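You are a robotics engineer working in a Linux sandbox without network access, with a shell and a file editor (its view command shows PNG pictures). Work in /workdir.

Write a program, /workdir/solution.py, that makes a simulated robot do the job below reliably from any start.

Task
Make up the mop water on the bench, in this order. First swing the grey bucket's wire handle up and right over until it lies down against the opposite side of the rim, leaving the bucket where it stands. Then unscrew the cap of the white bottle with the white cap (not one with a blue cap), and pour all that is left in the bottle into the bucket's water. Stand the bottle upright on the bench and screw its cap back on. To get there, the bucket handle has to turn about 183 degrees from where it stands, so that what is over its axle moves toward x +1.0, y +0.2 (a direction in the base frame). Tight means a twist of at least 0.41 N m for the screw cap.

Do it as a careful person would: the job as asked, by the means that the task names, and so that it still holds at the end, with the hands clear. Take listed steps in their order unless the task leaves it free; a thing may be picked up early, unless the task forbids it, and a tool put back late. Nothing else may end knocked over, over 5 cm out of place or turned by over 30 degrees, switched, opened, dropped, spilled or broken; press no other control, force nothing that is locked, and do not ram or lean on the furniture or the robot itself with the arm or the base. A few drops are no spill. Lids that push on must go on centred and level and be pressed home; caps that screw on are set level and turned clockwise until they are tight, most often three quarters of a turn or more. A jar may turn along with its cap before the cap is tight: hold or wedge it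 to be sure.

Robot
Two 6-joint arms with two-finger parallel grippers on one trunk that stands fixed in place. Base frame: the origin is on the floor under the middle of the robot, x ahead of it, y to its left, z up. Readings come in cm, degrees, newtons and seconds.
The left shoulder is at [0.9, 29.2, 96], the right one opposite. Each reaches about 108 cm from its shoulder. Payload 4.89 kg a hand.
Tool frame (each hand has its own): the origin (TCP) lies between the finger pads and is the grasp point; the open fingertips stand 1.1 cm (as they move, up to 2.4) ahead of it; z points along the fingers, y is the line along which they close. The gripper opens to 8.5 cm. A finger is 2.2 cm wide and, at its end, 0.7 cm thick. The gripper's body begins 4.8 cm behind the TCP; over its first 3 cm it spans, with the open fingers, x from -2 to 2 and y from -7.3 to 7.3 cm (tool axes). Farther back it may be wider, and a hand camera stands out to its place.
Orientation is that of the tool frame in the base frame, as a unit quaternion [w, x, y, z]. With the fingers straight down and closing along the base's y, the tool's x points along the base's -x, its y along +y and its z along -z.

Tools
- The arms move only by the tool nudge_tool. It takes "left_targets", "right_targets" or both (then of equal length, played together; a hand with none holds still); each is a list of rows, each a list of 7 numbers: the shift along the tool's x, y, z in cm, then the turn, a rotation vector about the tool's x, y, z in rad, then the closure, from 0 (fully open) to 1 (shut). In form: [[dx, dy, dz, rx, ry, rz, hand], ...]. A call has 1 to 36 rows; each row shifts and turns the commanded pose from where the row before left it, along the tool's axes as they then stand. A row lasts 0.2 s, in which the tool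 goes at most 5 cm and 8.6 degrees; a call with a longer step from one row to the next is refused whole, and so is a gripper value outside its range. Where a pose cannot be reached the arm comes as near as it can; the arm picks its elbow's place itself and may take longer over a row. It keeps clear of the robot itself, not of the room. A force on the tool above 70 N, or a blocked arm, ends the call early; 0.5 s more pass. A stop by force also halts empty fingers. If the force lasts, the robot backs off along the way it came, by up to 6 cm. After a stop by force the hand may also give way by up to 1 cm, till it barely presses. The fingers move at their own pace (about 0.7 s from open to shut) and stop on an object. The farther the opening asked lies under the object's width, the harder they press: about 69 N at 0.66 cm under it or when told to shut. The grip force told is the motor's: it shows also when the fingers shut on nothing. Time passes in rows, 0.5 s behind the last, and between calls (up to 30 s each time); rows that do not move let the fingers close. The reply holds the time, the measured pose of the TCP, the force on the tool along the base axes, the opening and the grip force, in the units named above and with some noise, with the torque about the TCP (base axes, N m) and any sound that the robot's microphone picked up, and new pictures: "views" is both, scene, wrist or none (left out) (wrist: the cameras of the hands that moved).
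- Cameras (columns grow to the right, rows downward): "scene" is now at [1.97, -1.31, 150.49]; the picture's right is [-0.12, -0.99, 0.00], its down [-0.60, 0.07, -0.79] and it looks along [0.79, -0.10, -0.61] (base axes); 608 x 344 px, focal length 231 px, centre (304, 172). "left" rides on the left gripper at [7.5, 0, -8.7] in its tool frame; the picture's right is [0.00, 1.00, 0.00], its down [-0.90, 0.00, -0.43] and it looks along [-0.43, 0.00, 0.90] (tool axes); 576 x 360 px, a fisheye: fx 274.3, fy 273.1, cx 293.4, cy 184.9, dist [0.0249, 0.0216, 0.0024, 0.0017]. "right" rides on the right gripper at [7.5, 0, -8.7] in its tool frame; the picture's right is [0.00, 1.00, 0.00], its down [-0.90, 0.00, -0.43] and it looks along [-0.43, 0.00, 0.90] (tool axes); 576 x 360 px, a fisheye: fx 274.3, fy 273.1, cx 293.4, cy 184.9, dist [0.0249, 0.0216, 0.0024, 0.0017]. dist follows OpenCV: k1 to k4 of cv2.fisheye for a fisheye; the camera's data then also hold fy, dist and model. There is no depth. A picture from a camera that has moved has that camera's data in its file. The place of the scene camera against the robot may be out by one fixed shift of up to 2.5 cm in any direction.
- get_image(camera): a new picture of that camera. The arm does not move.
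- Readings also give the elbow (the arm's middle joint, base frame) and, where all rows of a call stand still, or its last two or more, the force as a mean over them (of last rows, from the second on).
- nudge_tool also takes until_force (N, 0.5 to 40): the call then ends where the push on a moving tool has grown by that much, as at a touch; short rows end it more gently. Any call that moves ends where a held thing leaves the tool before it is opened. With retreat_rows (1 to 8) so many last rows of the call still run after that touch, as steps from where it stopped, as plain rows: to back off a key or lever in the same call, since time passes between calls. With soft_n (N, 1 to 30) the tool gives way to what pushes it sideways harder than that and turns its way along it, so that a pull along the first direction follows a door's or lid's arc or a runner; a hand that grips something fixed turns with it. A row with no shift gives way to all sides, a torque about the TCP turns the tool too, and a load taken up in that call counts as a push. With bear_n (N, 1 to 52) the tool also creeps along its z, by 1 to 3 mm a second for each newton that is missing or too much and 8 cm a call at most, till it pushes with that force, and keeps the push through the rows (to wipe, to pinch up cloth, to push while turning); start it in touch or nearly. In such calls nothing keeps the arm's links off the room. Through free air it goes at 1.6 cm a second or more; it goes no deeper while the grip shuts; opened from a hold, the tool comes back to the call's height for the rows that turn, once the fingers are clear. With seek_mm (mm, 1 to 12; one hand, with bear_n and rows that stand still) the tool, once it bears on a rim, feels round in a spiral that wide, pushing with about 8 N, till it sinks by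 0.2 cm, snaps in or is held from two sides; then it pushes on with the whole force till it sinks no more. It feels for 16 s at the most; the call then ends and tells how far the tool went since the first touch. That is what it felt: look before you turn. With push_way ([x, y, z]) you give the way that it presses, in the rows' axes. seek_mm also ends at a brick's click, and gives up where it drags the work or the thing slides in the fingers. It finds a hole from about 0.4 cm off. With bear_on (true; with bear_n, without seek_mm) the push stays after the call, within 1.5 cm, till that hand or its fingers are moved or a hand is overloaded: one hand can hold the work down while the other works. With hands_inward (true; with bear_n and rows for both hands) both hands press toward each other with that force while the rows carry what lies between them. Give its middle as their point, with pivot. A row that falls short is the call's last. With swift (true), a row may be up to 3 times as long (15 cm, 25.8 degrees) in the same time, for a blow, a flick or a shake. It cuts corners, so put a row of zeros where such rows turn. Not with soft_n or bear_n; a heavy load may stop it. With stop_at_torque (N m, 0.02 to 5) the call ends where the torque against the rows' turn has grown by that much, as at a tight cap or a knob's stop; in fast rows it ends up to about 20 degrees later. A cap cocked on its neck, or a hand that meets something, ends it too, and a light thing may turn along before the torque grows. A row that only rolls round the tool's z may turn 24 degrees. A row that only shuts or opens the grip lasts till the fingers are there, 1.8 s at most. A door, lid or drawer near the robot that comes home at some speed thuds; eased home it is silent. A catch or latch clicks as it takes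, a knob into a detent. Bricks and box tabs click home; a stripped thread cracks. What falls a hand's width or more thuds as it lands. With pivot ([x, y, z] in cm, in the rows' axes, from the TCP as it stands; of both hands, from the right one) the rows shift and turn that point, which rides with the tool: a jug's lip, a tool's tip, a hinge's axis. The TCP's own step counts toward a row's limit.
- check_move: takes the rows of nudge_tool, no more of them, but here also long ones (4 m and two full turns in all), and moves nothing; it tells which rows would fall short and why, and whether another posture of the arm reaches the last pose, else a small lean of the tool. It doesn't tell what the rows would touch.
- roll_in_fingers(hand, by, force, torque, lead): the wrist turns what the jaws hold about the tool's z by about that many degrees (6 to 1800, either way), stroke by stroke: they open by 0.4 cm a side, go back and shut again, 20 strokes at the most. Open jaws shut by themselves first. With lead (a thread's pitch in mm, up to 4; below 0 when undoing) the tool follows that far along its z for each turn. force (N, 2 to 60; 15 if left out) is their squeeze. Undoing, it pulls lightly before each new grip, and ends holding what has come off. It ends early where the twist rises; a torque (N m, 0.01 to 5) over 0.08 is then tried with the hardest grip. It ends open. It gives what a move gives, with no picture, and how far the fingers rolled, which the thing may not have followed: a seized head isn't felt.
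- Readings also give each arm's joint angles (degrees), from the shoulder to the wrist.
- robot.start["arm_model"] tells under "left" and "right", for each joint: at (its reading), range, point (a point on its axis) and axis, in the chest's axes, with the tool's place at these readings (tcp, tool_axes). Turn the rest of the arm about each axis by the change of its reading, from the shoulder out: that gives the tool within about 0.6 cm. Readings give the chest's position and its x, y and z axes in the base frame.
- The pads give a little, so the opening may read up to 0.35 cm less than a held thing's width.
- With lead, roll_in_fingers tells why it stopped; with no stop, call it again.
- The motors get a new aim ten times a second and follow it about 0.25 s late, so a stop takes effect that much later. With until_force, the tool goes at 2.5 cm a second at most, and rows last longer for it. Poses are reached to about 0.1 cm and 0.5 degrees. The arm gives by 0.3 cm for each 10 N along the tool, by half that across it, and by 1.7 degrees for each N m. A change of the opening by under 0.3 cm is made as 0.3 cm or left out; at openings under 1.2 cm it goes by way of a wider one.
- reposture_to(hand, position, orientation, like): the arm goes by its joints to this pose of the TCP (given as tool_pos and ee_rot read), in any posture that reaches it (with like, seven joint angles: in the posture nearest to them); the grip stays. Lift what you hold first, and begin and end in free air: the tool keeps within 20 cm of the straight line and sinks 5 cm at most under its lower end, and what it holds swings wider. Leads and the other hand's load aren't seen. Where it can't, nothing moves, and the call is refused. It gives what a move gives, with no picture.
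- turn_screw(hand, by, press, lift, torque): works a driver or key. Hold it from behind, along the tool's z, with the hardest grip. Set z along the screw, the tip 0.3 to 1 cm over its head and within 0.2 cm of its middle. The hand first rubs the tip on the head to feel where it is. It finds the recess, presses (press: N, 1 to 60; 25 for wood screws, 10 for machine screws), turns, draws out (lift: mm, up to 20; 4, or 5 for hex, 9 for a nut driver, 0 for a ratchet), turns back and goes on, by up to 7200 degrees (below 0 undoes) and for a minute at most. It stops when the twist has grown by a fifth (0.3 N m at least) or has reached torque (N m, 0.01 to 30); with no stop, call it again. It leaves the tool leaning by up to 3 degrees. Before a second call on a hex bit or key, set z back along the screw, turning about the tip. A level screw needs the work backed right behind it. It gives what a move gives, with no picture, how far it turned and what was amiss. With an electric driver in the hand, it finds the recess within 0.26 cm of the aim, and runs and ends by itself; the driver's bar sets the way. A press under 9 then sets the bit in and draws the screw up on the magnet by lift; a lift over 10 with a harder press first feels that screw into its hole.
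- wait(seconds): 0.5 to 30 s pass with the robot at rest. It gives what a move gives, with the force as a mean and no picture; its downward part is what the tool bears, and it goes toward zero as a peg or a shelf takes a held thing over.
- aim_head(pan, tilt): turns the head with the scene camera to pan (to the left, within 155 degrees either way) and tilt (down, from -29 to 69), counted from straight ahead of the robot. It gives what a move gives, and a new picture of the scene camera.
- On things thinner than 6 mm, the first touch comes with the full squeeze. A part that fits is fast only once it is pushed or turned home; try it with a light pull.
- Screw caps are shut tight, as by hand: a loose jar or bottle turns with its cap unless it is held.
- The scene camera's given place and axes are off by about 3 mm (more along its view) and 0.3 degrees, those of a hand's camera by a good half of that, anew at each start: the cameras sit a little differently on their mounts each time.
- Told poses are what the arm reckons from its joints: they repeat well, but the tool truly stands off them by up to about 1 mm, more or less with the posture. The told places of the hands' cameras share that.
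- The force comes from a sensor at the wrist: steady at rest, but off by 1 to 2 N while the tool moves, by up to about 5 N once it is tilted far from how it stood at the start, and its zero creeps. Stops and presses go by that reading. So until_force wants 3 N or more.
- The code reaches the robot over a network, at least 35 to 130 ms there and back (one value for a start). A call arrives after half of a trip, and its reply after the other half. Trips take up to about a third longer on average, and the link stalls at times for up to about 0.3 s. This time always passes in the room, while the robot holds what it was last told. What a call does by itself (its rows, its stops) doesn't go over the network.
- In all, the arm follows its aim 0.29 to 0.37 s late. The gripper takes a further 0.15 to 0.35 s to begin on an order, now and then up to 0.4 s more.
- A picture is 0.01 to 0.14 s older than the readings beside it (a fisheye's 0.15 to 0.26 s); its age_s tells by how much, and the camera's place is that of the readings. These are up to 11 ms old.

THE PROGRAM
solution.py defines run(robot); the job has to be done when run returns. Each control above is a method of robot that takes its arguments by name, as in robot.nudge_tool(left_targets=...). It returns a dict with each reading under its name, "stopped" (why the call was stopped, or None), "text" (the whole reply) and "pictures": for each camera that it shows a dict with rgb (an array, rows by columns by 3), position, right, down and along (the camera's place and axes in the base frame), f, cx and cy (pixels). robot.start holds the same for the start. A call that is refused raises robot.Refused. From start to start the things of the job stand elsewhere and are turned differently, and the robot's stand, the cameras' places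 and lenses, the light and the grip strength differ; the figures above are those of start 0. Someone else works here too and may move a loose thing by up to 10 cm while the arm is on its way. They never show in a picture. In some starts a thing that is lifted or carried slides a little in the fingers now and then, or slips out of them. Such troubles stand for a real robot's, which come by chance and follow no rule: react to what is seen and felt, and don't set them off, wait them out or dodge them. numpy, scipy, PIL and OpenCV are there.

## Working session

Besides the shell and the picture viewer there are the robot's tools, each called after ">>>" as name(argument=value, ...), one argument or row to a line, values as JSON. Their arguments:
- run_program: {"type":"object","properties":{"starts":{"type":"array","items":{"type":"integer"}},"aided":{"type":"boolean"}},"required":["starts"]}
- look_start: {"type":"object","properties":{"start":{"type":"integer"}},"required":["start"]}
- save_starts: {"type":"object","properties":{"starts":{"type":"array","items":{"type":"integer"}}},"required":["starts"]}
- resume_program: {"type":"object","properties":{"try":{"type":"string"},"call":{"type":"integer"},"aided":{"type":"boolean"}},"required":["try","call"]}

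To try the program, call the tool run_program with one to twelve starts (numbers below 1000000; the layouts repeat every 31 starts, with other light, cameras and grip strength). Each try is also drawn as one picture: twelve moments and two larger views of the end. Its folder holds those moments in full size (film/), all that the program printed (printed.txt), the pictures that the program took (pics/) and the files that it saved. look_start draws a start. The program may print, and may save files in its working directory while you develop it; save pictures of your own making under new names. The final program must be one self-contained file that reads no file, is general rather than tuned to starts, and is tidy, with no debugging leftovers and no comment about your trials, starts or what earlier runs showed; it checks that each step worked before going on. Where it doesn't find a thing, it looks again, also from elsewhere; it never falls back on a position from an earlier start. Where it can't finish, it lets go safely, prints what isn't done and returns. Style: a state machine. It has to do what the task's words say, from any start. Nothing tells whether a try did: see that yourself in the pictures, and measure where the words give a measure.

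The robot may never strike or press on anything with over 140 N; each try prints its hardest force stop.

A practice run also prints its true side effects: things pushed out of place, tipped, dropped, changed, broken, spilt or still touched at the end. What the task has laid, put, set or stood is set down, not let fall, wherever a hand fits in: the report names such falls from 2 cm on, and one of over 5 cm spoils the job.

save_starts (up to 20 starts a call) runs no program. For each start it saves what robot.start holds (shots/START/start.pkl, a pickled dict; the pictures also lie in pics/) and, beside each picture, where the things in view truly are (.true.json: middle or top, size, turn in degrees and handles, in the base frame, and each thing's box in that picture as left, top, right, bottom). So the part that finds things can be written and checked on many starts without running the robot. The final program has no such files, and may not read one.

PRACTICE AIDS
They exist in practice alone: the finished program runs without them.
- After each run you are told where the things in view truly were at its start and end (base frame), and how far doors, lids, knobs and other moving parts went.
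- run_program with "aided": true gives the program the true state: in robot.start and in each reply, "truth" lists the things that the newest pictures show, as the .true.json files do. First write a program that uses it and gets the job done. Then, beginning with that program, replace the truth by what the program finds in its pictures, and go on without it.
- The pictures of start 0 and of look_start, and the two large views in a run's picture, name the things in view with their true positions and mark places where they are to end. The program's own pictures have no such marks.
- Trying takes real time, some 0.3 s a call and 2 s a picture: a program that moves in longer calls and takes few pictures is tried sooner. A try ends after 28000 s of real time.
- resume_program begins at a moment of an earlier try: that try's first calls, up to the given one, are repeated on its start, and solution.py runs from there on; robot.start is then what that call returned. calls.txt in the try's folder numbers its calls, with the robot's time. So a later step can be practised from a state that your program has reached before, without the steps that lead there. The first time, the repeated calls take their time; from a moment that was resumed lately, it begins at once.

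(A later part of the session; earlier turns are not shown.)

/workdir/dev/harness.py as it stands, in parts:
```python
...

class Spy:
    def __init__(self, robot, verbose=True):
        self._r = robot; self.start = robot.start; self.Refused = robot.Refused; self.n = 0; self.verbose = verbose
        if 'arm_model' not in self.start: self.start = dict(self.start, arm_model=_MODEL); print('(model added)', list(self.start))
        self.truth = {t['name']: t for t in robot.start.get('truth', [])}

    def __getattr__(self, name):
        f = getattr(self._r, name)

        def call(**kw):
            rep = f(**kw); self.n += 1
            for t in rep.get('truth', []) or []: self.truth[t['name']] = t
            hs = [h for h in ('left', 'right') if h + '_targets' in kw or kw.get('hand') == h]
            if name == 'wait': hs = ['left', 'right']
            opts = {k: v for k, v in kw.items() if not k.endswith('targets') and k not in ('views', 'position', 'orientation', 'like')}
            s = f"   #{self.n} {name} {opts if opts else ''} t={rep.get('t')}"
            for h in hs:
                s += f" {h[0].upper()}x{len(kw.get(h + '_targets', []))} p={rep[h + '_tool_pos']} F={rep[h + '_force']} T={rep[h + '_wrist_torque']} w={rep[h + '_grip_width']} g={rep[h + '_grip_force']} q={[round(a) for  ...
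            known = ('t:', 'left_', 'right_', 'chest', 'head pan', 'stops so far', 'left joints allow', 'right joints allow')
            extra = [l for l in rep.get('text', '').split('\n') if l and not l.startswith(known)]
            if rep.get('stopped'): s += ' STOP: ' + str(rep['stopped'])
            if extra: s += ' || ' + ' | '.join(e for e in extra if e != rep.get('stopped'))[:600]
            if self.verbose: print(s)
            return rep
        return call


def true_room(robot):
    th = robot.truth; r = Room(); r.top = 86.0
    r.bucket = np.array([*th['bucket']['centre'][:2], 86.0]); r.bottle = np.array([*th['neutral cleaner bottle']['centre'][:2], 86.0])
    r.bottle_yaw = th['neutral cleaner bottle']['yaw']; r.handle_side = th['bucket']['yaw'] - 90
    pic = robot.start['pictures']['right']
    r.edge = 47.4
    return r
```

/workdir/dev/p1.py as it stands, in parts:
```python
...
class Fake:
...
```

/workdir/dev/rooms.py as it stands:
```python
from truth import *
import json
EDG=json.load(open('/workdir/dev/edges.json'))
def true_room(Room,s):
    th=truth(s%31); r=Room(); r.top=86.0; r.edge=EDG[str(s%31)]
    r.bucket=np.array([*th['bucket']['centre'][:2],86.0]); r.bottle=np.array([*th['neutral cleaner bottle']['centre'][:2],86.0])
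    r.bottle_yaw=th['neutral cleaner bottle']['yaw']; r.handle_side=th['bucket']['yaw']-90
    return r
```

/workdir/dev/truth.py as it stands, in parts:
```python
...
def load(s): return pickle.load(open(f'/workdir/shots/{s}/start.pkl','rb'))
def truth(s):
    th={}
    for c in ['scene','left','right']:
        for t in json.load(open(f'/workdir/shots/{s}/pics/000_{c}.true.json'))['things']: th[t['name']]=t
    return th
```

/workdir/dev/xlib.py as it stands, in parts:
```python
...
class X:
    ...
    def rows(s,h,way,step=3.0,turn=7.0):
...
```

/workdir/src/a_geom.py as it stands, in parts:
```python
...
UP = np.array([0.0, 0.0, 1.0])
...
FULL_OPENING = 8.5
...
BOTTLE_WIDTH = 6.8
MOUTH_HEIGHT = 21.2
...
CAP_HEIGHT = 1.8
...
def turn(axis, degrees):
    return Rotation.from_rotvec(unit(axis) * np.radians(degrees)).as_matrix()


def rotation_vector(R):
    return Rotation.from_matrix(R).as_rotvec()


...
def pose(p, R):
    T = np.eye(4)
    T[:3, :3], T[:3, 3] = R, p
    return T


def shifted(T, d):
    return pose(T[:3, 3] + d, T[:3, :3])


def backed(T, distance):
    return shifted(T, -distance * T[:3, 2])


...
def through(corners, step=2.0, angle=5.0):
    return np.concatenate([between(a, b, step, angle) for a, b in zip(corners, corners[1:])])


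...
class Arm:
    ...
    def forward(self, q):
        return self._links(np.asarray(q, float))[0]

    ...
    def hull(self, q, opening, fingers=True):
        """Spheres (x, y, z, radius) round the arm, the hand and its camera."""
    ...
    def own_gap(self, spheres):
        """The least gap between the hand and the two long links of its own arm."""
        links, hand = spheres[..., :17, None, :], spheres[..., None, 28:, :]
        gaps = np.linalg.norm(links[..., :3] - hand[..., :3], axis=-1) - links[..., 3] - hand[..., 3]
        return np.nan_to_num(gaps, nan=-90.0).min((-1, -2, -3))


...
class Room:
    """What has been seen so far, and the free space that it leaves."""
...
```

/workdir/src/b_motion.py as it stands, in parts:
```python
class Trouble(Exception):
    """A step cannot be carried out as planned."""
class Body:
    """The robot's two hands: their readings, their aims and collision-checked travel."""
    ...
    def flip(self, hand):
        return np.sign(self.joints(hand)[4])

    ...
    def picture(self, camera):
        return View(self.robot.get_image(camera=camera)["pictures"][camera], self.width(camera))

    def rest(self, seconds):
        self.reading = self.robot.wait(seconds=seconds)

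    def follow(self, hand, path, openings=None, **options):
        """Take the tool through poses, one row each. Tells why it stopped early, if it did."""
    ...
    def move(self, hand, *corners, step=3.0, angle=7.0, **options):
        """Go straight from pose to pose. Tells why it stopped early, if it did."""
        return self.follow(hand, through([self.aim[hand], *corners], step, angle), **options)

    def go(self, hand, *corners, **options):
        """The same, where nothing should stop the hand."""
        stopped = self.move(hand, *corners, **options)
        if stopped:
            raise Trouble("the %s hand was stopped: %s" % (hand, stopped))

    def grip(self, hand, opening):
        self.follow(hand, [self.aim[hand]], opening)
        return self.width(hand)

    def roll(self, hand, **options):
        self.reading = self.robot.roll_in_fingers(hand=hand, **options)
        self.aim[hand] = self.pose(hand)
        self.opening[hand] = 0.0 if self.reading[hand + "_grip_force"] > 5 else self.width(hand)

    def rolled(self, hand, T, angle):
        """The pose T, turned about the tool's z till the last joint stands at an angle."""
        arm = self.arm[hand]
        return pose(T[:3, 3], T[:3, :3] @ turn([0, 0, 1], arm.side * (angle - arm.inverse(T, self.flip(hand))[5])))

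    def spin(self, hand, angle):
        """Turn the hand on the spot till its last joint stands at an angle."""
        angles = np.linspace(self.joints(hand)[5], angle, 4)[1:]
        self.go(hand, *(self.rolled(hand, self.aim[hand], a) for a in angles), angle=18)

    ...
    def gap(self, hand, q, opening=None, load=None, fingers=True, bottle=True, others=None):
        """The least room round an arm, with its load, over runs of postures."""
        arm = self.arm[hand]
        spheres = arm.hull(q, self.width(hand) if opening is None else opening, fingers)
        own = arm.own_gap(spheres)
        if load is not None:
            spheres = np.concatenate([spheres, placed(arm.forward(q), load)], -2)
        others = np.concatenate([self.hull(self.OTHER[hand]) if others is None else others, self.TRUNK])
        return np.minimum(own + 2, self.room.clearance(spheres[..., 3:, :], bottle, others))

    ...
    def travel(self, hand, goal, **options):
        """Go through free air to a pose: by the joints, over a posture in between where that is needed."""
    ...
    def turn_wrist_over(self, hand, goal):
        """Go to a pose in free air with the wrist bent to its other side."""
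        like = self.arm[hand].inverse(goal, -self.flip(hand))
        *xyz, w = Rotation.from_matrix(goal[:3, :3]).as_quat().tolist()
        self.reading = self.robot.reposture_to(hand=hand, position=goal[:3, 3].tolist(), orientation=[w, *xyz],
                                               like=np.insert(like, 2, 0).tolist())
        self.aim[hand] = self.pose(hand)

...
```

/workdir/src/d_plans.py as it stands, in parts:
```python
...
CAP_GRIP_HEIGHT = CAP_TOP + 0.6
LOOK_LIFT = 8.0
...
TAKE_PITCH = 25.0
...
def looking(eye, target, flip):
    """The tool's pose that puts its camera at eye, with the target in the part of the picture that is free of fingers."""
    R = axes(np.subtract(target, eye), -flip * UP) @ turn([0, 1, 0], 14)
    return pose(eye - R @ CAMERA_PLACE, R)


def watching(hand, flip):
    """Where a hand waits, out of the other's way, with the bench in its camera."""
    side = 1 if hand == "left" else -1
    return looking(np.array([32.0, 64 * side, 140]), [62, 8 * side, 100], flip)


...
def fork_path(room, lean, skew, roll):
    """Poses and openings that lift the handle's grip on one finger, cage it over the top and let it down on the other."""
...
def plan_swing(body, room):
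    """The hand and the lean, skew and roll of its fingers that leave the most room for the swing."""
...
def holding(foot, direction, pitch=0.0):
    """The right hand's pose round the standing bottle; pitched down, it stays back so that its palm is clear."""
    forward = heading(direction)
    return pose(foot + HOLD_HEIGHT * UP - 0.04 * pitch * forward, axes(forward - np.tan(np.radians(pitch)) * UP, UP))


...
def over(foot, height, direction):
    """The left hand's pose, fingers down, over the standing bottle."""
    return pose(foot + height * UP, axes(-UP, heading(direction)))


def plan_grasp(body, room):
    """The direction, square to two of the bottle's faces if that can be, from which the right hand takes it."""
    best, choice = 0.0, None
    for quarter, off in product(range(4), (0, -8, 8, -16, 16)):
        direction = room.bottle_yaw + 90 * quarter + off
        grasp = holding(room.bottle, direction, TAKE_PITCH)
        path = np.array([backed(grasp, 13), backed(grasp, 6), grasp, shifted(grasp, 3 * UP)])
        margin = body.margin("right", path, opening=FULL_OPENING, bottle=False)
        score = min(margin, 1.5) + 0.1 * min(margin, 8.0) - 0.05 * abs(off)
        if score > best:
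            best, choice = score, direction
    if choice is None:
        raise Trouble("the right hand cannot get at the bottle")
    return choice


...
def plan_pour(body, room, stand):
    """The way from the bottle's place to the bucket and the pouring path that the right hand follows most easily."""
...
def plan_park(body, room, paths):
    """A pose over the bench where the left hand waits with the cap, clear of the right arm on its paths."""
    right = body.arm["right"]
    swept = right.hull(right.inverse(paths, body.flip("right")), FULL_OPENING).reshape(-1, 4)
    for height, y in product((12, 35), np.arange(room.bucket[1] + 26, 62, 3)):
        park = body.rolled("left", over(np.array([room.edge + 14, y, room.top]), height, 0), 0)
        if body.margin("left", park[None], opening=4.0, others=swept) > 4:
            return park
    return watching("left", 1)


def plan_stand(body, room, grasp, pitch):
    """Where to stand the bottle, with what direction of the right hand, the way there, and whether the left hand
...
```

```bash
cd /workdir; sed -i 's/np.arange(room.bucket\[1\] + 26, 62, 3)/np.arange(room.bucket[1] + 26, 66, 3)/' src/d_plans.py
cat > src/e_job.py <<'E'


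class Job:
    """The state machine: each state does one step, checks it and returns the next state."""

    def __init__(self, robot):
        self.robot, self.room = robot, Room()
        self.body = Body(robot, self.room)
        self.pitch = TAKE_PITCH

    def look(self, hand, eye, target):
        self.body.travel(hand, looking(np.array(eye), target, self.body.flip(hand)))
        return self.body.picture(hand)

    def withdraw(self, hand):
        self.body.travel(hand, watching(hand, self.body.flip(hand)))

    def survey(self):
        body, room = self.body, self.room
        tag("survey")
        views = [self.look(hand, (38, y, 146), (64, y / 4, 102)) for hand, y in (("left", 27), ("right", -27))]
        see_room(views, room)
        return self.swing_handle

    def swing_handle(self):
        body, room = self.body, self.room
        hand, *lie = plan_swing(body, room)
        path, openings = fork_path(room, *lie)
        self.withdraw(body.OTHER[hand])
        body.travel(hand, backed(path[0], 9))
        tag("prefork")
        views = [body.picture(h) for h in body.arm]
        see_room(views, room)
        path, openings = fork_path(room, *lie)
        body.go(hand, backed(path[0], 9), path[0], step=1.0)
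        body.follow(hand, path[1:], openings[1:])
        body.go(hand, backed(path[-1], 9), step=1.5)
        tag("postfork")
        views = [body.picture(h) for h in body.arm]
        self.withdraw(hand)
        tag("check")
        views = [body.picture(hand)]
        return self.find_bottle

    def find_bottle(self):
        body, room = self.body, self.room
        if body.flip("right") > 0:
            body.turn_wrist_over("right", looking(np.array([44.0, -34, 146]), room.bottle + 15 * UP, -1))
        tag("findbottle")
        views = [body.picture("right")]
        see_bottle(views, room)
        views = [self.look("right", room.bottle + [-11, 0, 44], room.bottle + 18 * UP)]
        see_bottle(views, room)
        return self.take_bottle

    def take_bottle(self):
        body, room = self.body, self.room
        direction = plan_grasp(body, room)
        body.travel("right", backed(holding(room.bottle, direction, TAKE_PITCH), 13))
        for back in (7, 0):
            tag("take%d" % back)
            before = room.bottle
            see_bottle([body.picture("right")], room)
            if np.linalg.norm(room.bottle - before) > 1.5:
                print("MOVED", before, room.bottle)
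                body.go("right", shifted(backed(body.aim["right"], 4), 12 * UP))
                return self.find_bottle
            body.go("right", backed(holding(room.bottle, direction, TAKE_PITCH), back), step=1.2)
        tag("around")
        body.picture("right")
        width = body.grip("right", 0)
        if abs(width - BOTTLE_WIDTH) > 0.5:
            raise Trouble("no grip")
        self.pitch = TAKE_PITCH
        return self.stand_bottle

    def set_down(self, stand):
        body = self.body
        stopped = body.move("right", shifted(stand, -1.5 * UP), step=0.4, until_force=5)
        print("set down", stopped, body.pose("right")[2, 3] - stand[2, 3])

    def stand_bottle(self):
        body, room = self.body, self.room
        spot, direction, way, final = plan_stand(body, room, body.aim["right"], self.pitch)
        body.go("right", way[0], step=0.5)
        body.go("right", *way[1:], step=2.0, angle=5.0)
        self.set_down(holding(spot, direction, self.pitch))
        room.bottle, self.pitch = spot, 0.0
        body.grip("right", FULL_OPENING)
        tag("released")
        body.picture("right")
        self.stand = holding(spot, direction)
        body.go("right", self.stand, step=1.0, angle=5.0)
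        body.grip("right", 0)
        return self.unscrew_cap if final else self.stand_bottle

    def look_down(self, foot):
        body = self.body
        body.travel("left", body.rolled("left", over(foot, CAP_GRIP_HEIGHT + LOOK_LIFT, 0), -90))
        views = [body.picture("left")]
        body.spin("left", 90)
        return views + [body.picture("left")]

    def unscrew_cap(self):
        body, room = self.body, self.room
        body.grip("left", 5.5)
        tag("cap")
        see_cap(self.look_down(room.bottle), room)
        body.spin("left", 0)
        R = body.aim["left"][:3, :3]
        body.go("left", pose(room.bottle + (CAP_GRIP_HEIGHT + 3) * UP, R), pose(room.bottle + CAP_GRIP_HEIGHT * UP, R), step=1.0)
        body.grip("left", 0)
        tag("capheld")
        body.picture("left"); body.picture("right")
        body.roll("left", by=-900, force=50, lead=-3)
        body.go("left", shifted(body.aim["left"], 3 * UP), step=0.5)
        tag("capoff")
        body.picture("left"); body.picture("right")
        body.go("left", shifted(body.aim["left"], 4 * UP))
        return self.pour

    def pour(self):
        body, room = self.body, self.room
        way, path = plan_pour(body, room, self.stand)
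        body.travel("left", plan_park(body, room, np.concatenate([through(way, 5, 10), path[::4]])))
        tag("parked")
        body.picture("left")
        body.rest(1)
        body.go("right", way[0], step=0.5)
        body.rest(1)
        body.go("right", *way[1:], step=2.5, angle=5.0)
        body.rest(1)
        tag("prepour")
        body.picture("right")
        stopped = body.follow("right", path[1:])
        for _ in range(2):
            body.rest(2)
        tag("poured")
        body.picture("right")
        stopped = body.follow("right", path[-3::-2])
        body.rest(1)
        body.go("right", *way[::-1], step=2.5, angle=5.0)
        body.rest(1)
        self.set_down(self.stand)
        body.grip("right", FULL_OPENING)
        body.go("right", self.stand)
        body.grip("right", 0)
        body.rest(1)
        tag("parked2")
        body.picture("left")
        return self.seat_cap

    def seat_cap(self):
        body, room = self.body, self.room
        tag("mouth")
        see_cap(self.look_down(room.bottle), room)
        offset = see_held_cap(body)
        R = body.aim["left"][:3, :3]
        T = pose(room.bottle + (MOUTH_HEIGHT + CAP_HEIGHT) * UP - R @ offset, R)
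        body.go("left", shifted(T, 1.0 * UP), step=1.5)
        tag("overmouth")
        body.picture("left"); body.picture("right")
        body.move("left", shifted(T, -2.0 * UP), step=0.3, until_force=5)
        tag("touch")
        body.picture("right")
        body.follow("left", [body.aim["left"]] * 10, bear_n=10, seek_mm=4)
        tag("sought")
        body.picture("right")
        return self.tighten_cap

    def tighten_cap(self):
        body, room = self.body, self.room
        body.roll("left", by=720, force=30, lead=3, torque=0.8)
        tag("tight")
        body.picture("right")
        body.grip("left", 0)
        body.move("left", pose(body.aim["left"][:3, 3], body.aim["left"][:3, :3] @ turn([0, 0, 1], 30)), angle=1.5, stop_at_torque=0.8)
        body.rest(1)
        body.picture("right")
        return self.finish

    def finish(self):
        body = self.body
        body.grip("left", 6.0)
        body.go("left", shifted(body.aim["left"], 7 * UP), step=1.5)
        self.withdraw("left")
        body.grip("right", FULL_OPENING)
        body.go("right", backed(body.aim["right"], 7), step=1.2)
        tag("end")
        body.picture("right")
        body.go("right", shifted(body.aim["right"], 6 * UP), step=1.2)
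        self.withdraw("right")
        return None
E
cat > dev/build.sh <<'E'
#!/bin/bash
cd /workdir; cat src/a_geom.py src/b_motion.py $(ls src/c_*.py src/d_*.py src/e_*.py 2>/dev/null) dev/harness.py "$@" > solution.py; python3 -m py_compile solution.py
E
python3 - <<'E'
p='/workdir/dev/harness.py'; s=open(p).read()
a=s.index('class Spy'); 
s=s[:a]+'''_TAG=['']; _LOG=[]
def tag(t): _TAG[0]=t; print('==',t)
class Spy:
    def __init__(self, robot, verbose=True):
        self._r = robot; self.start = robot.start; self.Refused = robot.Refused; self.n = 0; self.verbose = verbose; self.last=robot.start
        if 'arm_model' not in self.start: self.start = dict(self.start, arm_model=_MODEL); print('(model added)')
        self.truth = {t['name']: t for t in robot.start.get('truth', [])}

    def __getattr__(self, name):
        f = getattr(self._r, name)

        def call(**kw):
            rep = f(**kw); self.n += 1
            now={t['name']: t for t in rep.get('truth', []) or []}; self.truth.update(now)
            if 'left_tool_pos' in rep: self.last=rep
            hs = [h for h in ('left', 'right') if h + '_targets' in kw or kw.get('hand') == h]
            if name == 'wait': hs = ['left', 'right']
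            opts = {k: v for k, v in kw.items() if not k.endswith('targets') and k not in ('views', 'position', 'orientation', 'like')}
            s = f"   #{self.n} {name[:5]} {opts if opts else ''} t={rep.get('t')}"
            for h in hs:
                s += f" {h[0].upper()}x{len(kw.get(h + '_targets', []))} p={rep[h + '_tool_pos']} F={rep[h + '_force']} T={rep[h + '_wrist_torque']} w={rep[h + '_grip_width']} g={rep[h + '_grip_force']} q={[round(a) for a in rep[h + '_joint angles']]}".replace(', ',',')
            known = ('t:', 'left_', 'right_', 'chest', 'head pan', 'stops so far', 'left joints allow', 'right joints allow','taken')
            extra = [l for l in rep.get('text', '').split('\\n') if l and not l.startswith(known)]
            if rep.get('stopped'): s += ' STOP: ' + str(rep['stopped'])
            if extra: s += ' || ' + ' | '.join(e for e in extra if e != rep.get('stopped'))[:600]
            if name=='get_image':
                c=kw['camera']
                _LOG.append(dict(n=self.n,tag=_TAG[0],camera=c,position=np.array(rep['pictures'][c]['position']).tolist(),truth=dict(self.truth),now=list(now),
                                 reading={k:v for k,v in self.last.items() if k.startswith(('left_','right_'))}))
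                _pickle.dump(_LOG,open('log.pkl','wb'))
                for k,t in now.items():
                    if k=='bucket handle': s+=f" H{t['now']}"
                    elif k!='pad bench top': s+=f" {k.split()[-1]}{t['centre']} y{t['yaw']} t{t['tilt']}".replace(', ',',')
            if self.verbose: print(s)
            return rep
        return call
'''
open(p,'w').write(s)
E
cat > dev/a1.py <<'E'
_R=[None]
def see_room(views,room):
    th=_R[0].truth; room.top=86.0; room.bucket=np.array([*th['bucket']['centre'][:2],86.0]); room.handle_side=th['bucket']['yaw']-90
    if room.edge is None:
        pic=_R[0].start['pictures']['right']; xs=np.arange(35,70,0.1); ys=np.arange(-60,-10,1.0)
        d=np.stack(np.broadcast_arrays(xs[:,None],ys[None,:],86.0),-1)-pic['position']; x,y,z=d@pic['right'],d@pic['down'],d@pic['along']
        r=np.hypot(x,y); t=np.arctan2(r,z); s=t*(1+t*t*(0.025+t*t*0.0216))/r
        g=cv2.remap(pic['rgb'].astype(np.float32).mean(2),(pic['cx']+pic['f']*x*s).astype(np.float32),(pic['cy']+pic['f']*y*s).astype(np.float32),1)
        prof=np.median(g,1); room.edge=round((xs[np.argmax(prof[6:]-prof[:-6])+3]+0.8-2.4)/5)*5+2.4; print('edge',room.edge)
    see_bottle(views,room)
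def see_bottle(views,room):
    o=_R[0].truth['neutral cleaner bottle']; room.bottle=np.array([*o['centre'][:2],86.0]); room.bottle_yaw=o['yaw']
def see_cap(views,room): see_bottle(views,room)
def see_held_cap(body):
    c=_R[0].truth['screw cap']; T=body.pose('left'); o=T[:3,:3].T@(np.array(c['centre'])+0.9*UP-T[:3,3]); print('cap in hand',o,c['tilt']); o[1]=0; return o
def run(robot):
    robot=Spy(robot); _R[0]=robot; job=Job(robot); state=job.survey
    for _ in range(20):
        print('=====',state.__name__)
        try: state=state()
        except (Trouble,robot.Refused) as e:
            print('TROUBLE',e); tag('trouble'); job.body.picture('left'); job.body.picture('right'); robot.get_image(camera='scene'); break
        if state is None: break
    print('\n'*40)
E
dev/build.sh dev/a1.py
```

```text
(no output)
```

>>> run_program(
  starts=[2,8],
  aided=true,
)

```text
start 2: the program crashed; ended at 27 s after 13 calls; force stops 0; side effects: none; picture: runs/011_start2/film.png
truly, at the start (base frame, cm): bucket handle middle [58.5, 10.5, 109.8], turned to 93.0 degrees (shut 93.0, open -93.0); neutral cleaner bottle middle [71.0, -25.0, 96.6], turned 10.0 degrees; bucket middle [63.0, 23.0, 99.2], turned -20.0 degrees; pad bench top top [92.3, 15.0, 86.0], turned -90.0 degrees
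truly, at the end (base frame, cm): bucket handle middle [67.5, 35.5, 109.8], turned to -93.0 degrees (shut 93.0, open -93.0); neutral cleaner bottle middle [71.0, -25.0, 96.6], turned 10.0 degrees; bucket middle [63.0, 23.0, 99.2], turned -20.0 degrees; pad bench top top [92.3, 15.0, 86.0], turned -90.0 degrees; high absorbency mop pad middle [90.0, 42.0, 87.1], its own corners [[82.3, 61.7, 87.1], [83.7, 21.8, 87.1], [97.7, 22.3, 87.1], [96.3, 62.1, 87.1]], 100% lying open
truly, parts that move: bucket handle turns from 93 (shut) to -93 (open) degrees: 93 at the start, -93 to 93 on the way, -93 at the end; brush drawer slides from 0 (shut) to 400 (open) mm: 0 at the start, 0 to 0 on the way, 0 at the end
===== survey
== survey
   #1 nudge  t=2.3 Lx8 p=[46.14,20.65,140.9] F=[-0.1,-0.2,-0.8] T=[0.01,-0.05,0.03] w=8.53 g=0.1 q=[4,-11,0,66,74,78,-32]
   #2 get_i {'camera': 'left'} t=None H93.0 bottle[71.0,-25.0,96.6] y10.0 t0 bucket[63.0,23.0,99.2] y-20.0 t0
   #3 nudge  t=4.7 Rx8 p=[46.13,-20.74,140.92] F=[0.6,-0.6,1.2] T=[0.03,0.15,0.05] w=8.53 g=0.1 q=[4,-11,0,66,75,77,-32]
   #4 get_i {'camera': 'right'} t=None H93.0 bottle[71.0,-25.0,96.6] y10.0 t0 bucket[63.0,23.0,99.2] y-20.0 t0 cap[71.0,-25.0,106.6] y10.0 t0
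edge 47.4
===== swing_handle
   #5 nudge  t=8.3 Rx12 p=[37.41,-53.93,138.97] F=[0.3,-0.9,3.1] T=[-0.16,0.22,0.05] w=8.53 g=0.1 q=[-71,-9,0,61,19,59,-142]
   #6 nudge  t=11.0 Lx10 p=[56.48,5.27,117.93] F=[-0.9,-0.5,0.0] T=[0.08,-0.1,-0.06] w=8.53 g=0.1 q=[39,27,0,57,66,132,26]
== prefork
   #7 get_i {'camera': 'left'} t=None H93.0 bottle[71.0,-25.0,96.6] y10.0 t0 bucket[63.0,23.0,99.2] y-20.0 t0 cap[71.0,-25.0,106.6] y10.0 t0
   #8 get_i {'camera': 'right'} t=None H93.0 bottle[71.0,-25.0,96.6] y10.0 t0 bucket[63.0,23.0,99.2] y-20.0 t0 cap[71.0,-25.0,106.6] y10.0 t0
   #9 nudge  t=13.9 Lx10 p=[58.72,11.24,111.61] F=[-1.6,-0.2,0.1] T=[0.03,-0.17,-0.15] w=8.53 g=0.1 q=[33,22,0,74,83,133,18]
   #10 nudge  t=21.8 Lx36 p=[66.5,32.69,121.41] F=[0.9,0.6,0.4] T=[-0.01,0.13,-0.06] w=4.35 g=0.3 q=[-12,21,0,55,61,69,-35]
   #11 nudge  t=24.9 Lx12 p=[67.08,34.27,111.07] F=[1.5,0.4,1.7] T=[0.11,0.13,-0.14] w=8.4 g=0.0 q=[-19,26,0,65,59,56,-48]
   #12 nudge  t=26.8 Lx6 p=[69.24,40.24,117.37] F=[1.8,0.2,0.5] T=[0.01,0.17,-0.19] w=8.4 g=0.0 q=[-23,32,0,46,44,59,-52]
== postfork
Traceback (most recent call last):
  File "solution.py", line 817, in run
    try: state=state()
               ~~~~~^^
  File "solution.py", line 598, in swing_handle
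    views = [body.picture(h) for h in body.arm]
             ~~~~~~~~~~~~^^^
  File "solution.py", line 271, in picture
    return View(self.robot.get_image(camera=camera)["pictures"][camera], self.width(camera))
                ~~~~~~~~~~~~~~~~~~~~^^^^^^^^^^^^^^^
  File "solution.py", line 794, in call
    elif k!='pad bench top': s+=f" {k.split()[-1]}{t['centre']} y{t['yaw']} t{t['tilt']}".replace(', ',',')
                                                                  ~^^^^^^^
KeyError: 'yaw'

start 8: the program crashed; ended at 26 s after 13 calls; force stops 0; side effects: none; picture: runs/011_start8/film.png
truly, at the start (base frame, cm): bucket handle middle [68.0, -16.8, 109.8], turned to 93.0 degrees (shut 93.0, open -93.0); neutral cleaner bottle middle [73.3, -37.4, 96.6], turned -131.0 degrees; bucket middle [69.8, -3.6, 99.2], turned -8.0 degrees
truly, at the end (base frame, cm): bucket handle middle [71.6, 9.7, 109.8], turned to -93.0 degrees (shut 93.0, open -93.0); neutral cleaner bottle middle [73.3, -37.4, 96.6], turned -131.0 degrees; bucket middle [69.9, -3.5, 99.2], turned -7.0 degrees; pad bench top top [97.3, 5.0, 86.0], turned -90.0 degrees; brush drawer middle [74.0, 5.0, 71.9], slid to 0.0 (shut 0.0, open 40.0); high absorbency mop pad middle [95.0, 32.0, 87.1], its own corners [[87.3, 51.7, 87.1], [88.7, 11.8, 87.1], [102.7, 12.3, 87.1], [101.3, 52.2, 87.1]], 100% lying open
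truly, parts that move: bucket handle turns from 93 (shut) to -93 (open) degrees: 93 at the start, -93 to 93 on the way, -93 at the end; brush drawer slides from 0 (shut) to 400 (open) mm: 0 at the start, 0 to 0 on the way, 0 at the end
6.45] F=[-0.6,0.5,0.6] T=[-0.04,-0.01,-0.15] w=8.53 g=0.1 q=[-1,-9,0,126,174,66,40]
== prefork
   #7 get_i {'camera': 'left'} t=None H93.0 bottle[73.3,-37.4,96.6] y-131.0 t0 bucket[69.8,-3.6,99.2] y-8.0 t0 cap[73.3,-37.4,106.6] y-131.0 t0
   #8 get_i {'camera': 'right'} t=None H93.0 bottle[73.3,-37.4,96.6] y-131.0 t0 bucket[69.8,-3.6,99.2] y-8.0 t0 cap[73.3,-37.4,106.6] y-131.0 t0
   #9 nudge  t=13.8 Rx10 p=[65.65,-15.98,111.85] F=[-1.3,0.1,0.0] T=[0.04,-0.11,-0.11] w=8.53 g=0.1 q=[4,7,0,119,184,70,42]
   #10 nudge  t=21.7 Rx36 p=[68.1,7.11,121.49] F=[-0.1,0.5,0.8] T=[0.08,0.07,-0.04] w=4.32 g=0.4 q=[41,36,0,50,106,137,30]
   #11 nudge  t=24.7 Rx12 p=[69.18,8.92,111.33] F=[-0.6,0.6,1.3] T=[0.12,0.06,-0.06] w=8.41 g=0.1 q=[44,46,0,47,98,150,30]
   #12 nudge  t=25.5 Rx6 p=[68.52,9.52,111.81] F=[-0.1,0.5,0.2] T=[0.02,-0.02,-0.11] w=8.41 g=0.0 q=[45,46,0,46,96,150,32] || right hand out of reach, approached as far as the arm can: row 1 (row 1: the arm would meet the robot's body; short by 0.5 cm and 0.0 degrees)
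TROUBLE the right hand was stopped: out of reach
== trouble
Traceback (most recent call last):
  File "solution.py", line 817, in run
    try: state=state()
               ~~~~~^^
  File "solution.py", line 596, in swing_handle
    body.go(hand, backed(path[-1], 9), step=1.5)
    ~~~~~~~^^^^^^^^^^^^^^^^^^^^^^^^^^^^^^^^^^^^^
  File "solution.py", line 303, in go
    raise Trouble("the %s hand was stopped: %s" % (hand, stopped))
<run_path>.Trouble: the right hand was stopped: out of reach

During handling of the above exception, another exception occurred:

Traceback (most recent call last):
  File "solution.py", line 819, in run
    print('TROUBLE',e); tag('trouble'); job.body.picture('left'); job.body.picture('right'); robot.get_image(camera='scene'); break
                                        ~~~~~~~~~~~~~~~~^^^^^^^^
  File "solution.py", line 271, in picture
    return View(self.robot.get_image(camera=camera)["pictures"][camera], self.width(camera))
                ~~~~~~~~~~~~~~~~~~~~^^^^^^^^^^^^^^^
  File "solution.py", line 794, in call
    elif k!='pad bench top': s+=f" {k.split()[-1]}{t['centre']} y{t['yaw']} t{t['tilt']}".replace(', ',',')
                                                                  ~^^^^^^^
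KeyError: 'yaw'
```

```bash
cd /workdir/dev; sed -i "s/elif k!='pad bench top': s+=/elif k in ('bucket','neutral cleaner bottle','screw cap'): s+=/" harness.py; python3 - <<'E'
exec(open('p1.py').read().split('def test')[0])
room=true_room(Room,8); b=Body(Fake(load(8)),room); a=b.arm['right']
for q in ([45,46,46,96,150,32],[44,46,47,98,150,30],[45,46,46,96,140,32],[45,46,46,96,130,32],[45,46,46,96,150,60],[45,46,46,96,150,90],[45,46,46,96,160,120],[45,46,46,96,90,0]):
    H=a.hull(np.array([q],float),8.5)[0]
    G=np.linalg.norm(H[:26,None,:3]-H[None,29:,:3],axis=-1)-H[:26,None,3]-H[None,29:,3]
    print(q,'own',a.own_gap(H[None]).round(1),'per link sphere',G.min(1)[14:],G.argmin(1)[14:]+29)
print(len(H))
E
```

```text
[45, 46, 46, 96, 150, 32] own 6.1 per link sphere [13.8  9.7  6.1  2.4  2.1  2.   2.3  4.8  7.1  3.9  1.6  0.7] [31 31 31 34 34 29 29 29 29 29 29 29]
[44, 46, 47, 98, 150, 30] own 6.0 per link sphere [13.8  9.6  6.   2.5  2.2  2.   2.3  4.8  7.1  3.9  1.6  0.7] [31 31 31 34 34 29 29 29 29 29 29 29]
[45, 46, 46, 96, 140, 32] own 7.9 per link sphere [15.1 11.2  7.9  3.8  3.9  2.9  2.7  4.8  7.1  3.9  1.6  0.7] [31 31 31 29 34 29 29 29 29 29 29 29]
[45, 46, 46, 96, 130, 32] own 9.0 per link sphere [16.4 12.8  9.   5.   6.   4.   3.3  4.8  7.1  3.9  1.6  0.7] [31 31 29 29 34 29 29 29 29 29 29 29]
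[45, 46, 46, 96, 150, 60] own 6.1 per link sphere [15.3 10.6  6.1  1.9  1.9  2.   2.3  4.8  7.1  3.9  1.6  0.7] [35 34 34 34 34 29 29 29 29 29 29 29]
[45, 46, 46, 96, 150, 90] own 6.6 per link sphere [15.4 10.9  6.6  2.7  3.1  2.   2.3  4.8  7.1  3.9  1.6  0.7] [34 34 34 29 34 29 29 29 29 29 29 29]
[45, 46, 46, 96, 160, 120] own 6.3 per link sphere [15.8 11.2  6.3  1.5  1.8  1.3  1.9  4.8  7.1  3.9  1.6  0.7] [34 34 33 33 33 29 29 29 29 29 29 29]
[45, 46, 46, 96, 90, 0] own 11.6 per link sphere [18.3 15.2 12.8 10.1 12.3  8.5  5.8  4.8  6.8  3.9  1.6  0.7] [31 31 31 29 29 29 29 29 31 29 29 29]
44
```

```bash
cd /workdir; cat > dev/e8.py <<'E'
import re
def run(robot):
    robot=Spy(robot,False); room=Room(); b=Body(robot,room)
    b.travel('left',watching('left',1))
    a=b.arm['right']; out=[]
    def probe(qs):
        Ts=[b.aim['right']]+list(a.forward(np.array(qs,float))); rows=[]
        for A,B in zip(Ts,Ts[1:]):
            st=np.linalg.inv(A)@B; rows.append([*st[:3,3].tolist(),*rotation_vector(st[:3,:3]).tolist(),0.0])
        try: t=robot._r.check_move(right_targets=rows)['text']
        except robot.Refused as e: return 'REF '+str(e)
        m=re.search(r'\(row (\d+): ([^;]*)',t)
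        return (list(np.round(qs[int(m.group(1))-1])),m.group(2)) if m else 'ok'
    for q4 in (96,150,45,0):
        base=np.array([-10,0,70,q4,90,0.]); b.travel('right',a.forward(base))
        for q6 in (-150,-120,-90,-60,-30,0,30,60,90,120,150,172):
            qs=[[*base[:4],90,q6*k/4] for k in range(1,5)]+[[*base[:4],q5,q6] for q5 in range(100,170,3)]
            r=probe(qs); print(q4,q6,[int(x) for x in r[0]] if type(r) is tuple else '',r[1] if type(r) is tuple else r)
E
dev/build.sh dev/e8.py
```

```text
(no output)
```

>>> run_program(
  starts=[8],
  aided=true,
)

```text
start 8: the program ran to its end; ended at 17 s after 53 calls; force stops 0; side effects: none; picture: runs/012_start8/film.png
truly, at the start (base frame, cm): bucket handle middle [68.0, -16.8, 109.8], turned to 93.0 degrees (shut 93.0, open -93.0); neutral cleaner bottle middle [73.3, -37.4, 96.6], turned -131.0 degrees; bucket middle [69.8, -3.6, 99.2], turned -8.0 degrees
truly, at the end (base frame, cm): bucket handle middle [68.0, -16.8, 109.8], turned to 93.0 degrees (shut 93.0, open -93.0); neutral cleaner bottle middle [73.3, -37.4, 96.6], turned -131.0 degrees; bucket middle [69.8, -3.6, 99.2], turned -8.0 degrees
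truly, parts that move: bucket handle turns from 93 (shut) to -93 (open) degrees: 93 at the start, 93 to 93 on the way, 93 at the end
96 -150 [-10, 0, 70, 96, 151, -150] the arm would meet the robot's body
96 -120 [-10, 0, 70, 96, 148, -120] the arm would meet the robot's body
96 -90 [-10, 0, 70, 96, 154, -90] the arm would meet the robot's body
96 -60 [-10, 0, 70, 96, 169, -60] the arm would meet the robot's body
96 -30  ok
96 0  ok
96 30 [-10, 0, 70, 96, 151, 30] the arm would meet the robot's body
96 60 [-10, 0, 70, 96, 148, 60] the arm would meet the robot's body
96 90 [-10, 0, 70, 96, 154, 90] the arm would meet the robot's body
96 120 [-10, 0, 70, 96, 169, 120] the arm would meet the robot's body
96 150  ok
96 172  ok
150 -150 [-10, 0, 70, 150, 154, -150] the arm would meet the robot's body
150 -120 [-10, 0, 70, 150, 148, -120] the arm would meet the robot's body
150 -90 [-10, 0, 70, 150, 154, -90] the arm would meet the robot's body
150 -60 [-10, 0, 70, 150, 166, -60] the arm would meet the robot's body
150 -30  ok
150 0  ok
150 30 [-10, 0, 70, 150, 154, 30] the arm would meet the robot's body
150 60 [-10, 0, 70, 150, 148, 60] the arm would meet the robot's body
150 90 [-10, 0, 70, 150, 154, 90] the arm would meet the robot's body
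150 120 [-10, 0, 70, 150, 166, 120] the arm would meet the robot's body
150 150  ok
150 172  ok
45 -150 [-10, 0, 70, 45, 157, -150] the arm would meet the robot's body
45 -120 [-10, 0, 70, 45, 154, -120] the arm would meet the robot's body
45 -90 [-10, 0, 70, 45, 157, -90] the arm would meet the robot's body
45 -60  ok
45 -30  ok
45 0  ok
45 30 [-10, 0, 70, 45, 157, 30] the arm would meet the robot's body
45 60 [-10, 0, 70, 45, 154, 60] the arm would meet the robot's body
45 90 [-10, 0, 70, 45, 157, 90] the arm would meet the robot's body
45 120  ok
45 150  ok
45 172  ok
0 -150 [-10, 0, 70, 0, 127, -150] the arm would meet the robot's body
0 -120 [-10, 0, 70, 0, 112, -120] the arm would meet the robot's body
0 -90 [-10, 0, 70, 0, 115, -90] the arm would meet the robot's body
0 -60 [-10, 0, 70, 0, 127, -60] the arm would meet the robot's body
0 -30 [-10, 0, 70, 0, 166, -30] the arm would meet the robot's body
0 0  ok
0 30 [-10, 0, 70, 0, 127, 30] the arm would meet the robot's body
0 60 [-10, 0, 70, 0, 112, 60] the arm would meet the robot's body
0 90 [-10, 0, 70, 0, 115, 90] the arm would meet the robot's body
0 120 [-10, 0, 70, 0, 127, 120] the arm would meet the robot's body
0 150 [-10, 0, 70, 0, 166, 150] the arm would meet the robot's body
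0 172  ok
```

```bash
cd /workdir/dev; cat > p6.py <<'E'
exec(open('p1.py').read().split('def test')[0])
room=true_room(Room,8); b=Body(Fake(load(8)),room); a=b.arm['right']
for l in open('../runs/012_start8/printed.txt'):
    w=l.split()
    if len(w)<3: continue
    q4,q6=int(w[0]),int(w[1]); q5=169 if w[2]=='ok' else int(w[6].strip(','))-1.5
    H=a.hull(np.array([[-10,0,70,q4,q5,q6]],float),8.5)[0]
    G=np.linalg.norm(H[:22,None,:3]-H[None,31:,:3],axis=-1)-H[:22,None,3]-H[None,31:,3]
    print(q4,q6,q5,w[2]=='ok','cam',G[:18,:3].min().round(1),G[18:,:3].min().round(1),'fing',G[:18,3:].min().round(1),G[18:,3:].min().round(1), np.unravel_index(G[:18,3:].argmin(),(18,10)))
E
python3 p6.py
```

```text
96 -150 149.5 False cam 4.2 4.0 fing 2.5 2.3 (np.int64(17), np.int64(5))
96 -120 146.5 False cam 5.5 5.6 fing 2.5 2.6 (np.int64(17), np.int64(5))
96 -90 152.5 False cam 2.3 1.9 fing 2.4 2.6 (np.int64(17), np.int64(5))
96 -60 167.5 False cam -0.8 -0.9 fing 1.6 1.5 (np.int64(17), np.int64(5))
96 -30 169 True cam -4.6 -4.3 fing 3.4 3.4 (np.int64(17), np.int64(5))
96 0 169 True cam -4.7 -3.8 fing 3.5 3.1 (np.int64(17), np.int64(0))
96 30 149.5 False cam 3.4 2.9 fing 2.5 2.3 (np.int64(17), np.int64(0))
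96 60 146.5 False cam 5.8 5.8 fing 2.5 2.6 (np.int64(17), np.int64(0))
96 90 152.5 False cam 3.5 3.8 fing 2.4 2.6 (np.int64(17), np.int64(0))
96 120 167.5 False cam 1.3 1.6 fing 1.6 1.5 (np.int64(17), np.int64(0))
96 150 169 True cam 0.0 0.5 fing 3.4 3.4 (np.int64(17), np.int64(0))
96 172 169 True cam -0.1 0.3 fing 4.1 3.7 (np.int64(17), np.int64(5))
150 -150 152.5 False cam 3.7 3.5 fing 2.2 1.9 (np.int64(17), np.int64(5))
150 -120 146.5 False cam 5.5 5.6 fing 2.5 2.6 (np.int64(17), np.int64(5))
150 -90 152.5 False cam 2.3 1.9 fing 2.4 2.6 (np.int64(17), np.int64(5))
150 -60 164.5 False cam -1.1 -1.3 fing 2.0 2.1 (np.int64(17), np.int64(5))
150 -30 169 True cam -4.6 -4.3 fing 3.4 3.4 (np.int64(17), np.int64(5))
150 0 169 True cam -4.7 -3.8 fing 3.5 3.1 (np.int64(17), np.int64(0))
150 30 152.5 False cam 2.7 2.4 fing 2.2 1.9 (np.int64(17), np.int64(0))
150 60 146.5 False cam 5.8 5.8 fing 2.5 2.6 (np.int64(17), np.int64(0))
150 90 152.5 False cam 3.5 3.8 fing 2.4 2.6 (np.int64(17), np.int64(0))
150 120 164.5 False cam 1.3 1.6 fing 2.0 2.1 (np.int64(17), np.int64(0))
150 150 169 True cam 0.0 0.5 fing 3.4 3.4 (np.int64(17), np.int64(0))
150 172 169 True cam -0.1 0.3 fing 4.1 3.7 (np.int64(17), np.int64(5))
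45 -150 155.5 False cam 3.2 3.1 fing 1.9 1.5 (np.int64(17), np.int64(5))
45 -120 152.5 False cam 5.2 5.2 fing 1.5 1.4 (np.int64(17), np.int64(5))
45 -90 155.5 False cam 2.3 2.0 fing 1.8 1.9 (np.int64(17), np.int64(5))
45 -60 169 True cam -0.6 -0.7 fing 1.3 1.2 (np.int64(17), np.int64(5))
45 -30 169 True cam -4.6 -4.3 fing 3.4 3.4 (np.int64(17), np.int64(5))
45 0 169 True cam -4.7 -3.8 fing 3.5 3.1 (np.int64(17), np.int64(0))
45 30 155.5 False cam 1.1 1.8 fing 1.9 1.5 (np.int64(17), np.int64(0))
45 60 152.5 False cam 5.3 4.9 fing 1.5 1.4 (np.int64(17), np.int64(0))
45 90 155.5 False cam 3.3 3.6 fing 1.8 1.9 (np.int64(17), np.int64(0))
45 120 169 True cam 1.3 1.6 fing 1.3 1.2 (np.int64(17), np.int64(0))
45 150 169 True cam 0.0 0.5 fing 3.4 3.4 (np.int64(17), np.int64(0))
45 172 169 True cam -0.1 0.3 fing 4.1 3.7 (np.int64(17), np.int64(5))
0 -150 125.5 False cam 3.1 7.1 fing 1.0 6.5 (np.int64(15), np.int64(5))
0 -120 110.5 False cam 6.1 9.1 fing 0.1 8.7 (np.int64(13), np.int64(7))
0 -90 113.5 False cam 1.9 5.9 fing 0.5 8.8 (np.int64(13), np.int64(7))
0 -60 125.5 False cam -1.6 1.8 fing 0.1 8.7 (np.int64(13), np.int64(7))
0 -30 164.5 False cam -4.8 -4.5 fing 1.1 4.3 (np.int64(15), np.int64(5))
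0 0 169 True cam -5.1 -3.8 fing 3.4 3.1 (np.int64(16), np.int64(5))
0 30 125.5 False cam 1.0 5.8 fing 1.0 6.5 (np.int64(15), np.int64(0))
0 60 110.5 False cam 6.2 8.1 fing 0.1 8.7 (np.int64(13), np.int64(2))
0 90 113.5 False cam 4.1 8.2 fing 0.5 8.8 (np.int64(13), np.int64(2))
0 120 125.5 False cam 1.8 5.5 fing 0.1 8.7 (np.int64(13), np.int64(2))
0 150 164.5 False cam 0.2 0.7 fing 1.1 4.3 (np.int64(15), np.int64(0))
0 172 169 True cam -0.1 0.3 fing 2.8 3.7 (np.int64(16), np.int64(0))
```

```bash
cd /workdir; python3 - <<'E'
p='src/a_geom.py'; s=open(p).read()
s=s.replace('''        """The least gap between the hand and the two long links of its own arm."""
        links, hand = spheres[..., :17, None, :], spheres[..., None, 28:, :]
        gaps = np.linalg.norm(links[..., :3] - hand[..., :3], axis=-1) - links[..., 3] - hand[..., 3]
        return np.nan_to_num(gaps, nan=-90.0).min((-1, -2, -3))''','''        """The least gap between the hand and the two long links of its own arm; the robot wants more for its fingers."""
        links, hand = spheres[..., :18, None, :], spheres[..., None, 29:, :]
        gaps = np.linalg.norm(links[..., :3] - hand[..., :3], axis=-1) - links[..., 3] - hand[..., 3]
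        gaps[..., :5] += 2.0
        gaps[..., 5:] -= 2.0
        return np.nan_to_num(gaps, nan=-90.0).min((-1, -2, -3))''')
open(p,'w').write(s)
p='src/b_motion.py'; s=open(p).read()
s=s.replace("np.minimum(own + 2,","np.minimum(own,")
open(p,'w').write(s)
E
cd dev; python3 p1.py | cut -c1-110
```

```text
 0 ('left', 45, -45, 1)     m=1.4 grasp  -11 off   0 stand [ 54.9 -16. ] 0 n=2 dB=24 [] [ 54.9 -16.  127.5  61
 1 ('left', 45, -15, 1)     m=1.5 grasp   13 off   0 stand [ 57.4 -10. ] 15 n=2 dB=26 [] [ 57.4 -10.  127.5  6
 2 ('left', 45, 0, 1)       m=1.1 grasp   10 off   0 stand [ 57.4 -12. ] 15 n=2 dB=35 [] [ 57.4 -12.  127.5  6
 3 ('left', 45, -30, 1)     m=1.4 grasp  -25 off   0 stand [ 54.9 -14. ] 0 n=2 dB=25 [] [ 54.9 -14.  127.5  61
 4 ('left', 45, -15, 1)     m=1.5 grasp   54 off   0 stand [ 57.4 -10. ] 45 n=2 dB=26 [] [ 57.4 -10.  127.5  6
 5 ('left', 45, -15, 1)     m=1.5 grasp   31 off   0 stand [ 54.9 -14. ] 30 n=2 dB=31 [] [ 54.9 -14.  127.5  6
 6 ('left', 45, -15, 1)     m=1.5 grasp   25 off   0 stand [62.4 -6. ] 30 n=2 dB=27 [] [ 62.4  -6.  127.5  70.
 7 ('left', 45, -15, 1)     m=1.5 grasp  -11 off   0 stand [ 49.9 -18. ] 0 n=2 dB=29 [] [ 49.9 -18.  127.5  55
 8 ('left', 45, -45, 1)     m=1.4 grasp   41 off  -8 stand [59.9 26. ] 15 n=7 dB=31 [ 61.1 -24.3 100.5  52.5 -
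 9 ('left', 45, 0, 1)       m=1.1 grasp    8 off   0 stand [59.9 -8. ] 15 n=2 dB=32 [] [ 59.9  -8.  127.5  68.
10 ('left', 45, -15, 1)     m=1.5 grasp    8 off   0 stand [ 49.9 -18. ] 15 n=2 dB=35 [] [ 49.9 -18.  127.5  6
11 ('left', 45, -15, 1)     m=1.5 grasp  -28 off   0 stand [ 57.4 -12. ] 0 n=2 dB=35 [] [ 57.4 -12.  127.5  63
12 ('left', 45, 0, 1)       m=1.1 grasp   56 off   0 stand [ 57.4 -12. ] 45 n=2 dB=25 [] [ 57.4 -12.  127.5  6
13 ('left', 45, -30, 1)     m=1.5 grasp   45 off  -8 stand [ 52.4 -14. ] 45 n=2 dB=37 [] [ 52.4 -14.  127.5  5
14 ('left', 45, -15, 1)     m=1.5 grasp  -15 off   0 stand [ 54.9 -14. ] 0 n=2 dB=31 [] [ 54.9 -14.  127.5  65
15 ('right', 37, -55, -1)   m=1.2 grasp   20 off   0 stand [ 54.9 -16. ] 15 n=2 dB=35 [] [ 54.9 -16.  127.5  6
16 ('left', 45, -45, -1)    m=1.4 grasp   54 off   0 stand [ 65.4 -24. ] 30 n=2 dB=28 stand [59.9 36. ] 15 n=7
17 ('left', 45, -30, 1)     m=1.4 grasp   52 off  -8 stand [ 59.9 -10. ] 45 n=2 dB=29 [] [ 59.9 -10.  127.5  6
18 ('left', 45, -15, 1)     m=1.5 grasp   -9 off   0 stand [ 55.4 -12. ] 0 n=2 dB=32 [] [ 55.4 -12.  127.5  60
19 ('left', 45, -15, 1)     m=1.5 grasp   11 off   0 stand [ 57.4 -10. ] 15 n=2 dB=32 [] [ 57.4 -10.  127.5  6
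20 ('left', 45, -30, 1)     m=1.4 grasp   34 off   0 stand [ 52.4 -16. ] 30 n=2 dB=27 [] [ 52.4 -16.  127.5  6
21 ('left', 45, -15, 1)     m=1.5 grasp   51 off   0 stand [ 59.9 -10. ] 45 n=2 dB=32 [] [ 59.9 -10.  127.5  7
22 ('right', 45, -45, 1)    m=1.4 grasp   38 off   0 stand [ 54.9 -14. ] 45 n=2 dB=24 [] [ 54.9 -14.  127.5  6
23 ('left', 45, -15, 1)     m=1.5 grasp   30 off   0 stand [ 57.4 -10. ] 30 n=2 dB=27 [] [ 57.4 -10.  127.5  6
24 ('left', 45, 0, 1)       m=1.1 grasp   31 off   0 stand [ 54.9 -14. ] 30 n=2 dB=37 [] [ 54.9 -14.  127.5  6
25 ('left', 37, -55, -1)    m=1.2 grasp  -29 off   0 stand [ 54.9 -16. ] 0 n=2 dB=25 [] [ 54.9 -16.  127.5  60
26 ('left', 45, 0, 1)       m=1.1 grasp   45 off   0 stand [ 55.4 -14. ] 45 n=2 dB=32 [] [ 55.4 -14.  127.5  5
27 ('left', 45, -30, 1)     m=1.4 grasp   36 off   0 stand [ 54.9 -18. ] 30 n=2 dB=24 [] [ 54.9 -18.  127.5  6
28 ('left', 45, -15, 1)     m=1.5 grasp  -31 off   0 stand [ 57.4 -12. ] 0 n=2 dB=28 [] [ 57.4 -12.  127.5  65
29 ('left', 45, -15, 1)     m=1.5 grasp   43 off   0 stand [62.4 -6. ] 45 n=2 dB=29 [] [ 62.4  -6.  127.5  66.
30 ('left', 45, 0, 1)       m=1.1 grasp   -9 off   8 stand [ 54.9 -14. ] 0 n=2 dB=37 [] [ 54.9 -14.  127.5  59
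```

```bash
cd /workdir; sed -i 's/0.1 \* min(margin, 8.0) - 0.05 \* abs(off)/0.04 * min(margin, 8.0) - 0.05 * abs(off)/' src/d_plans.py; dev/build.sh dev/a1.py
```

```text
(no output)
```

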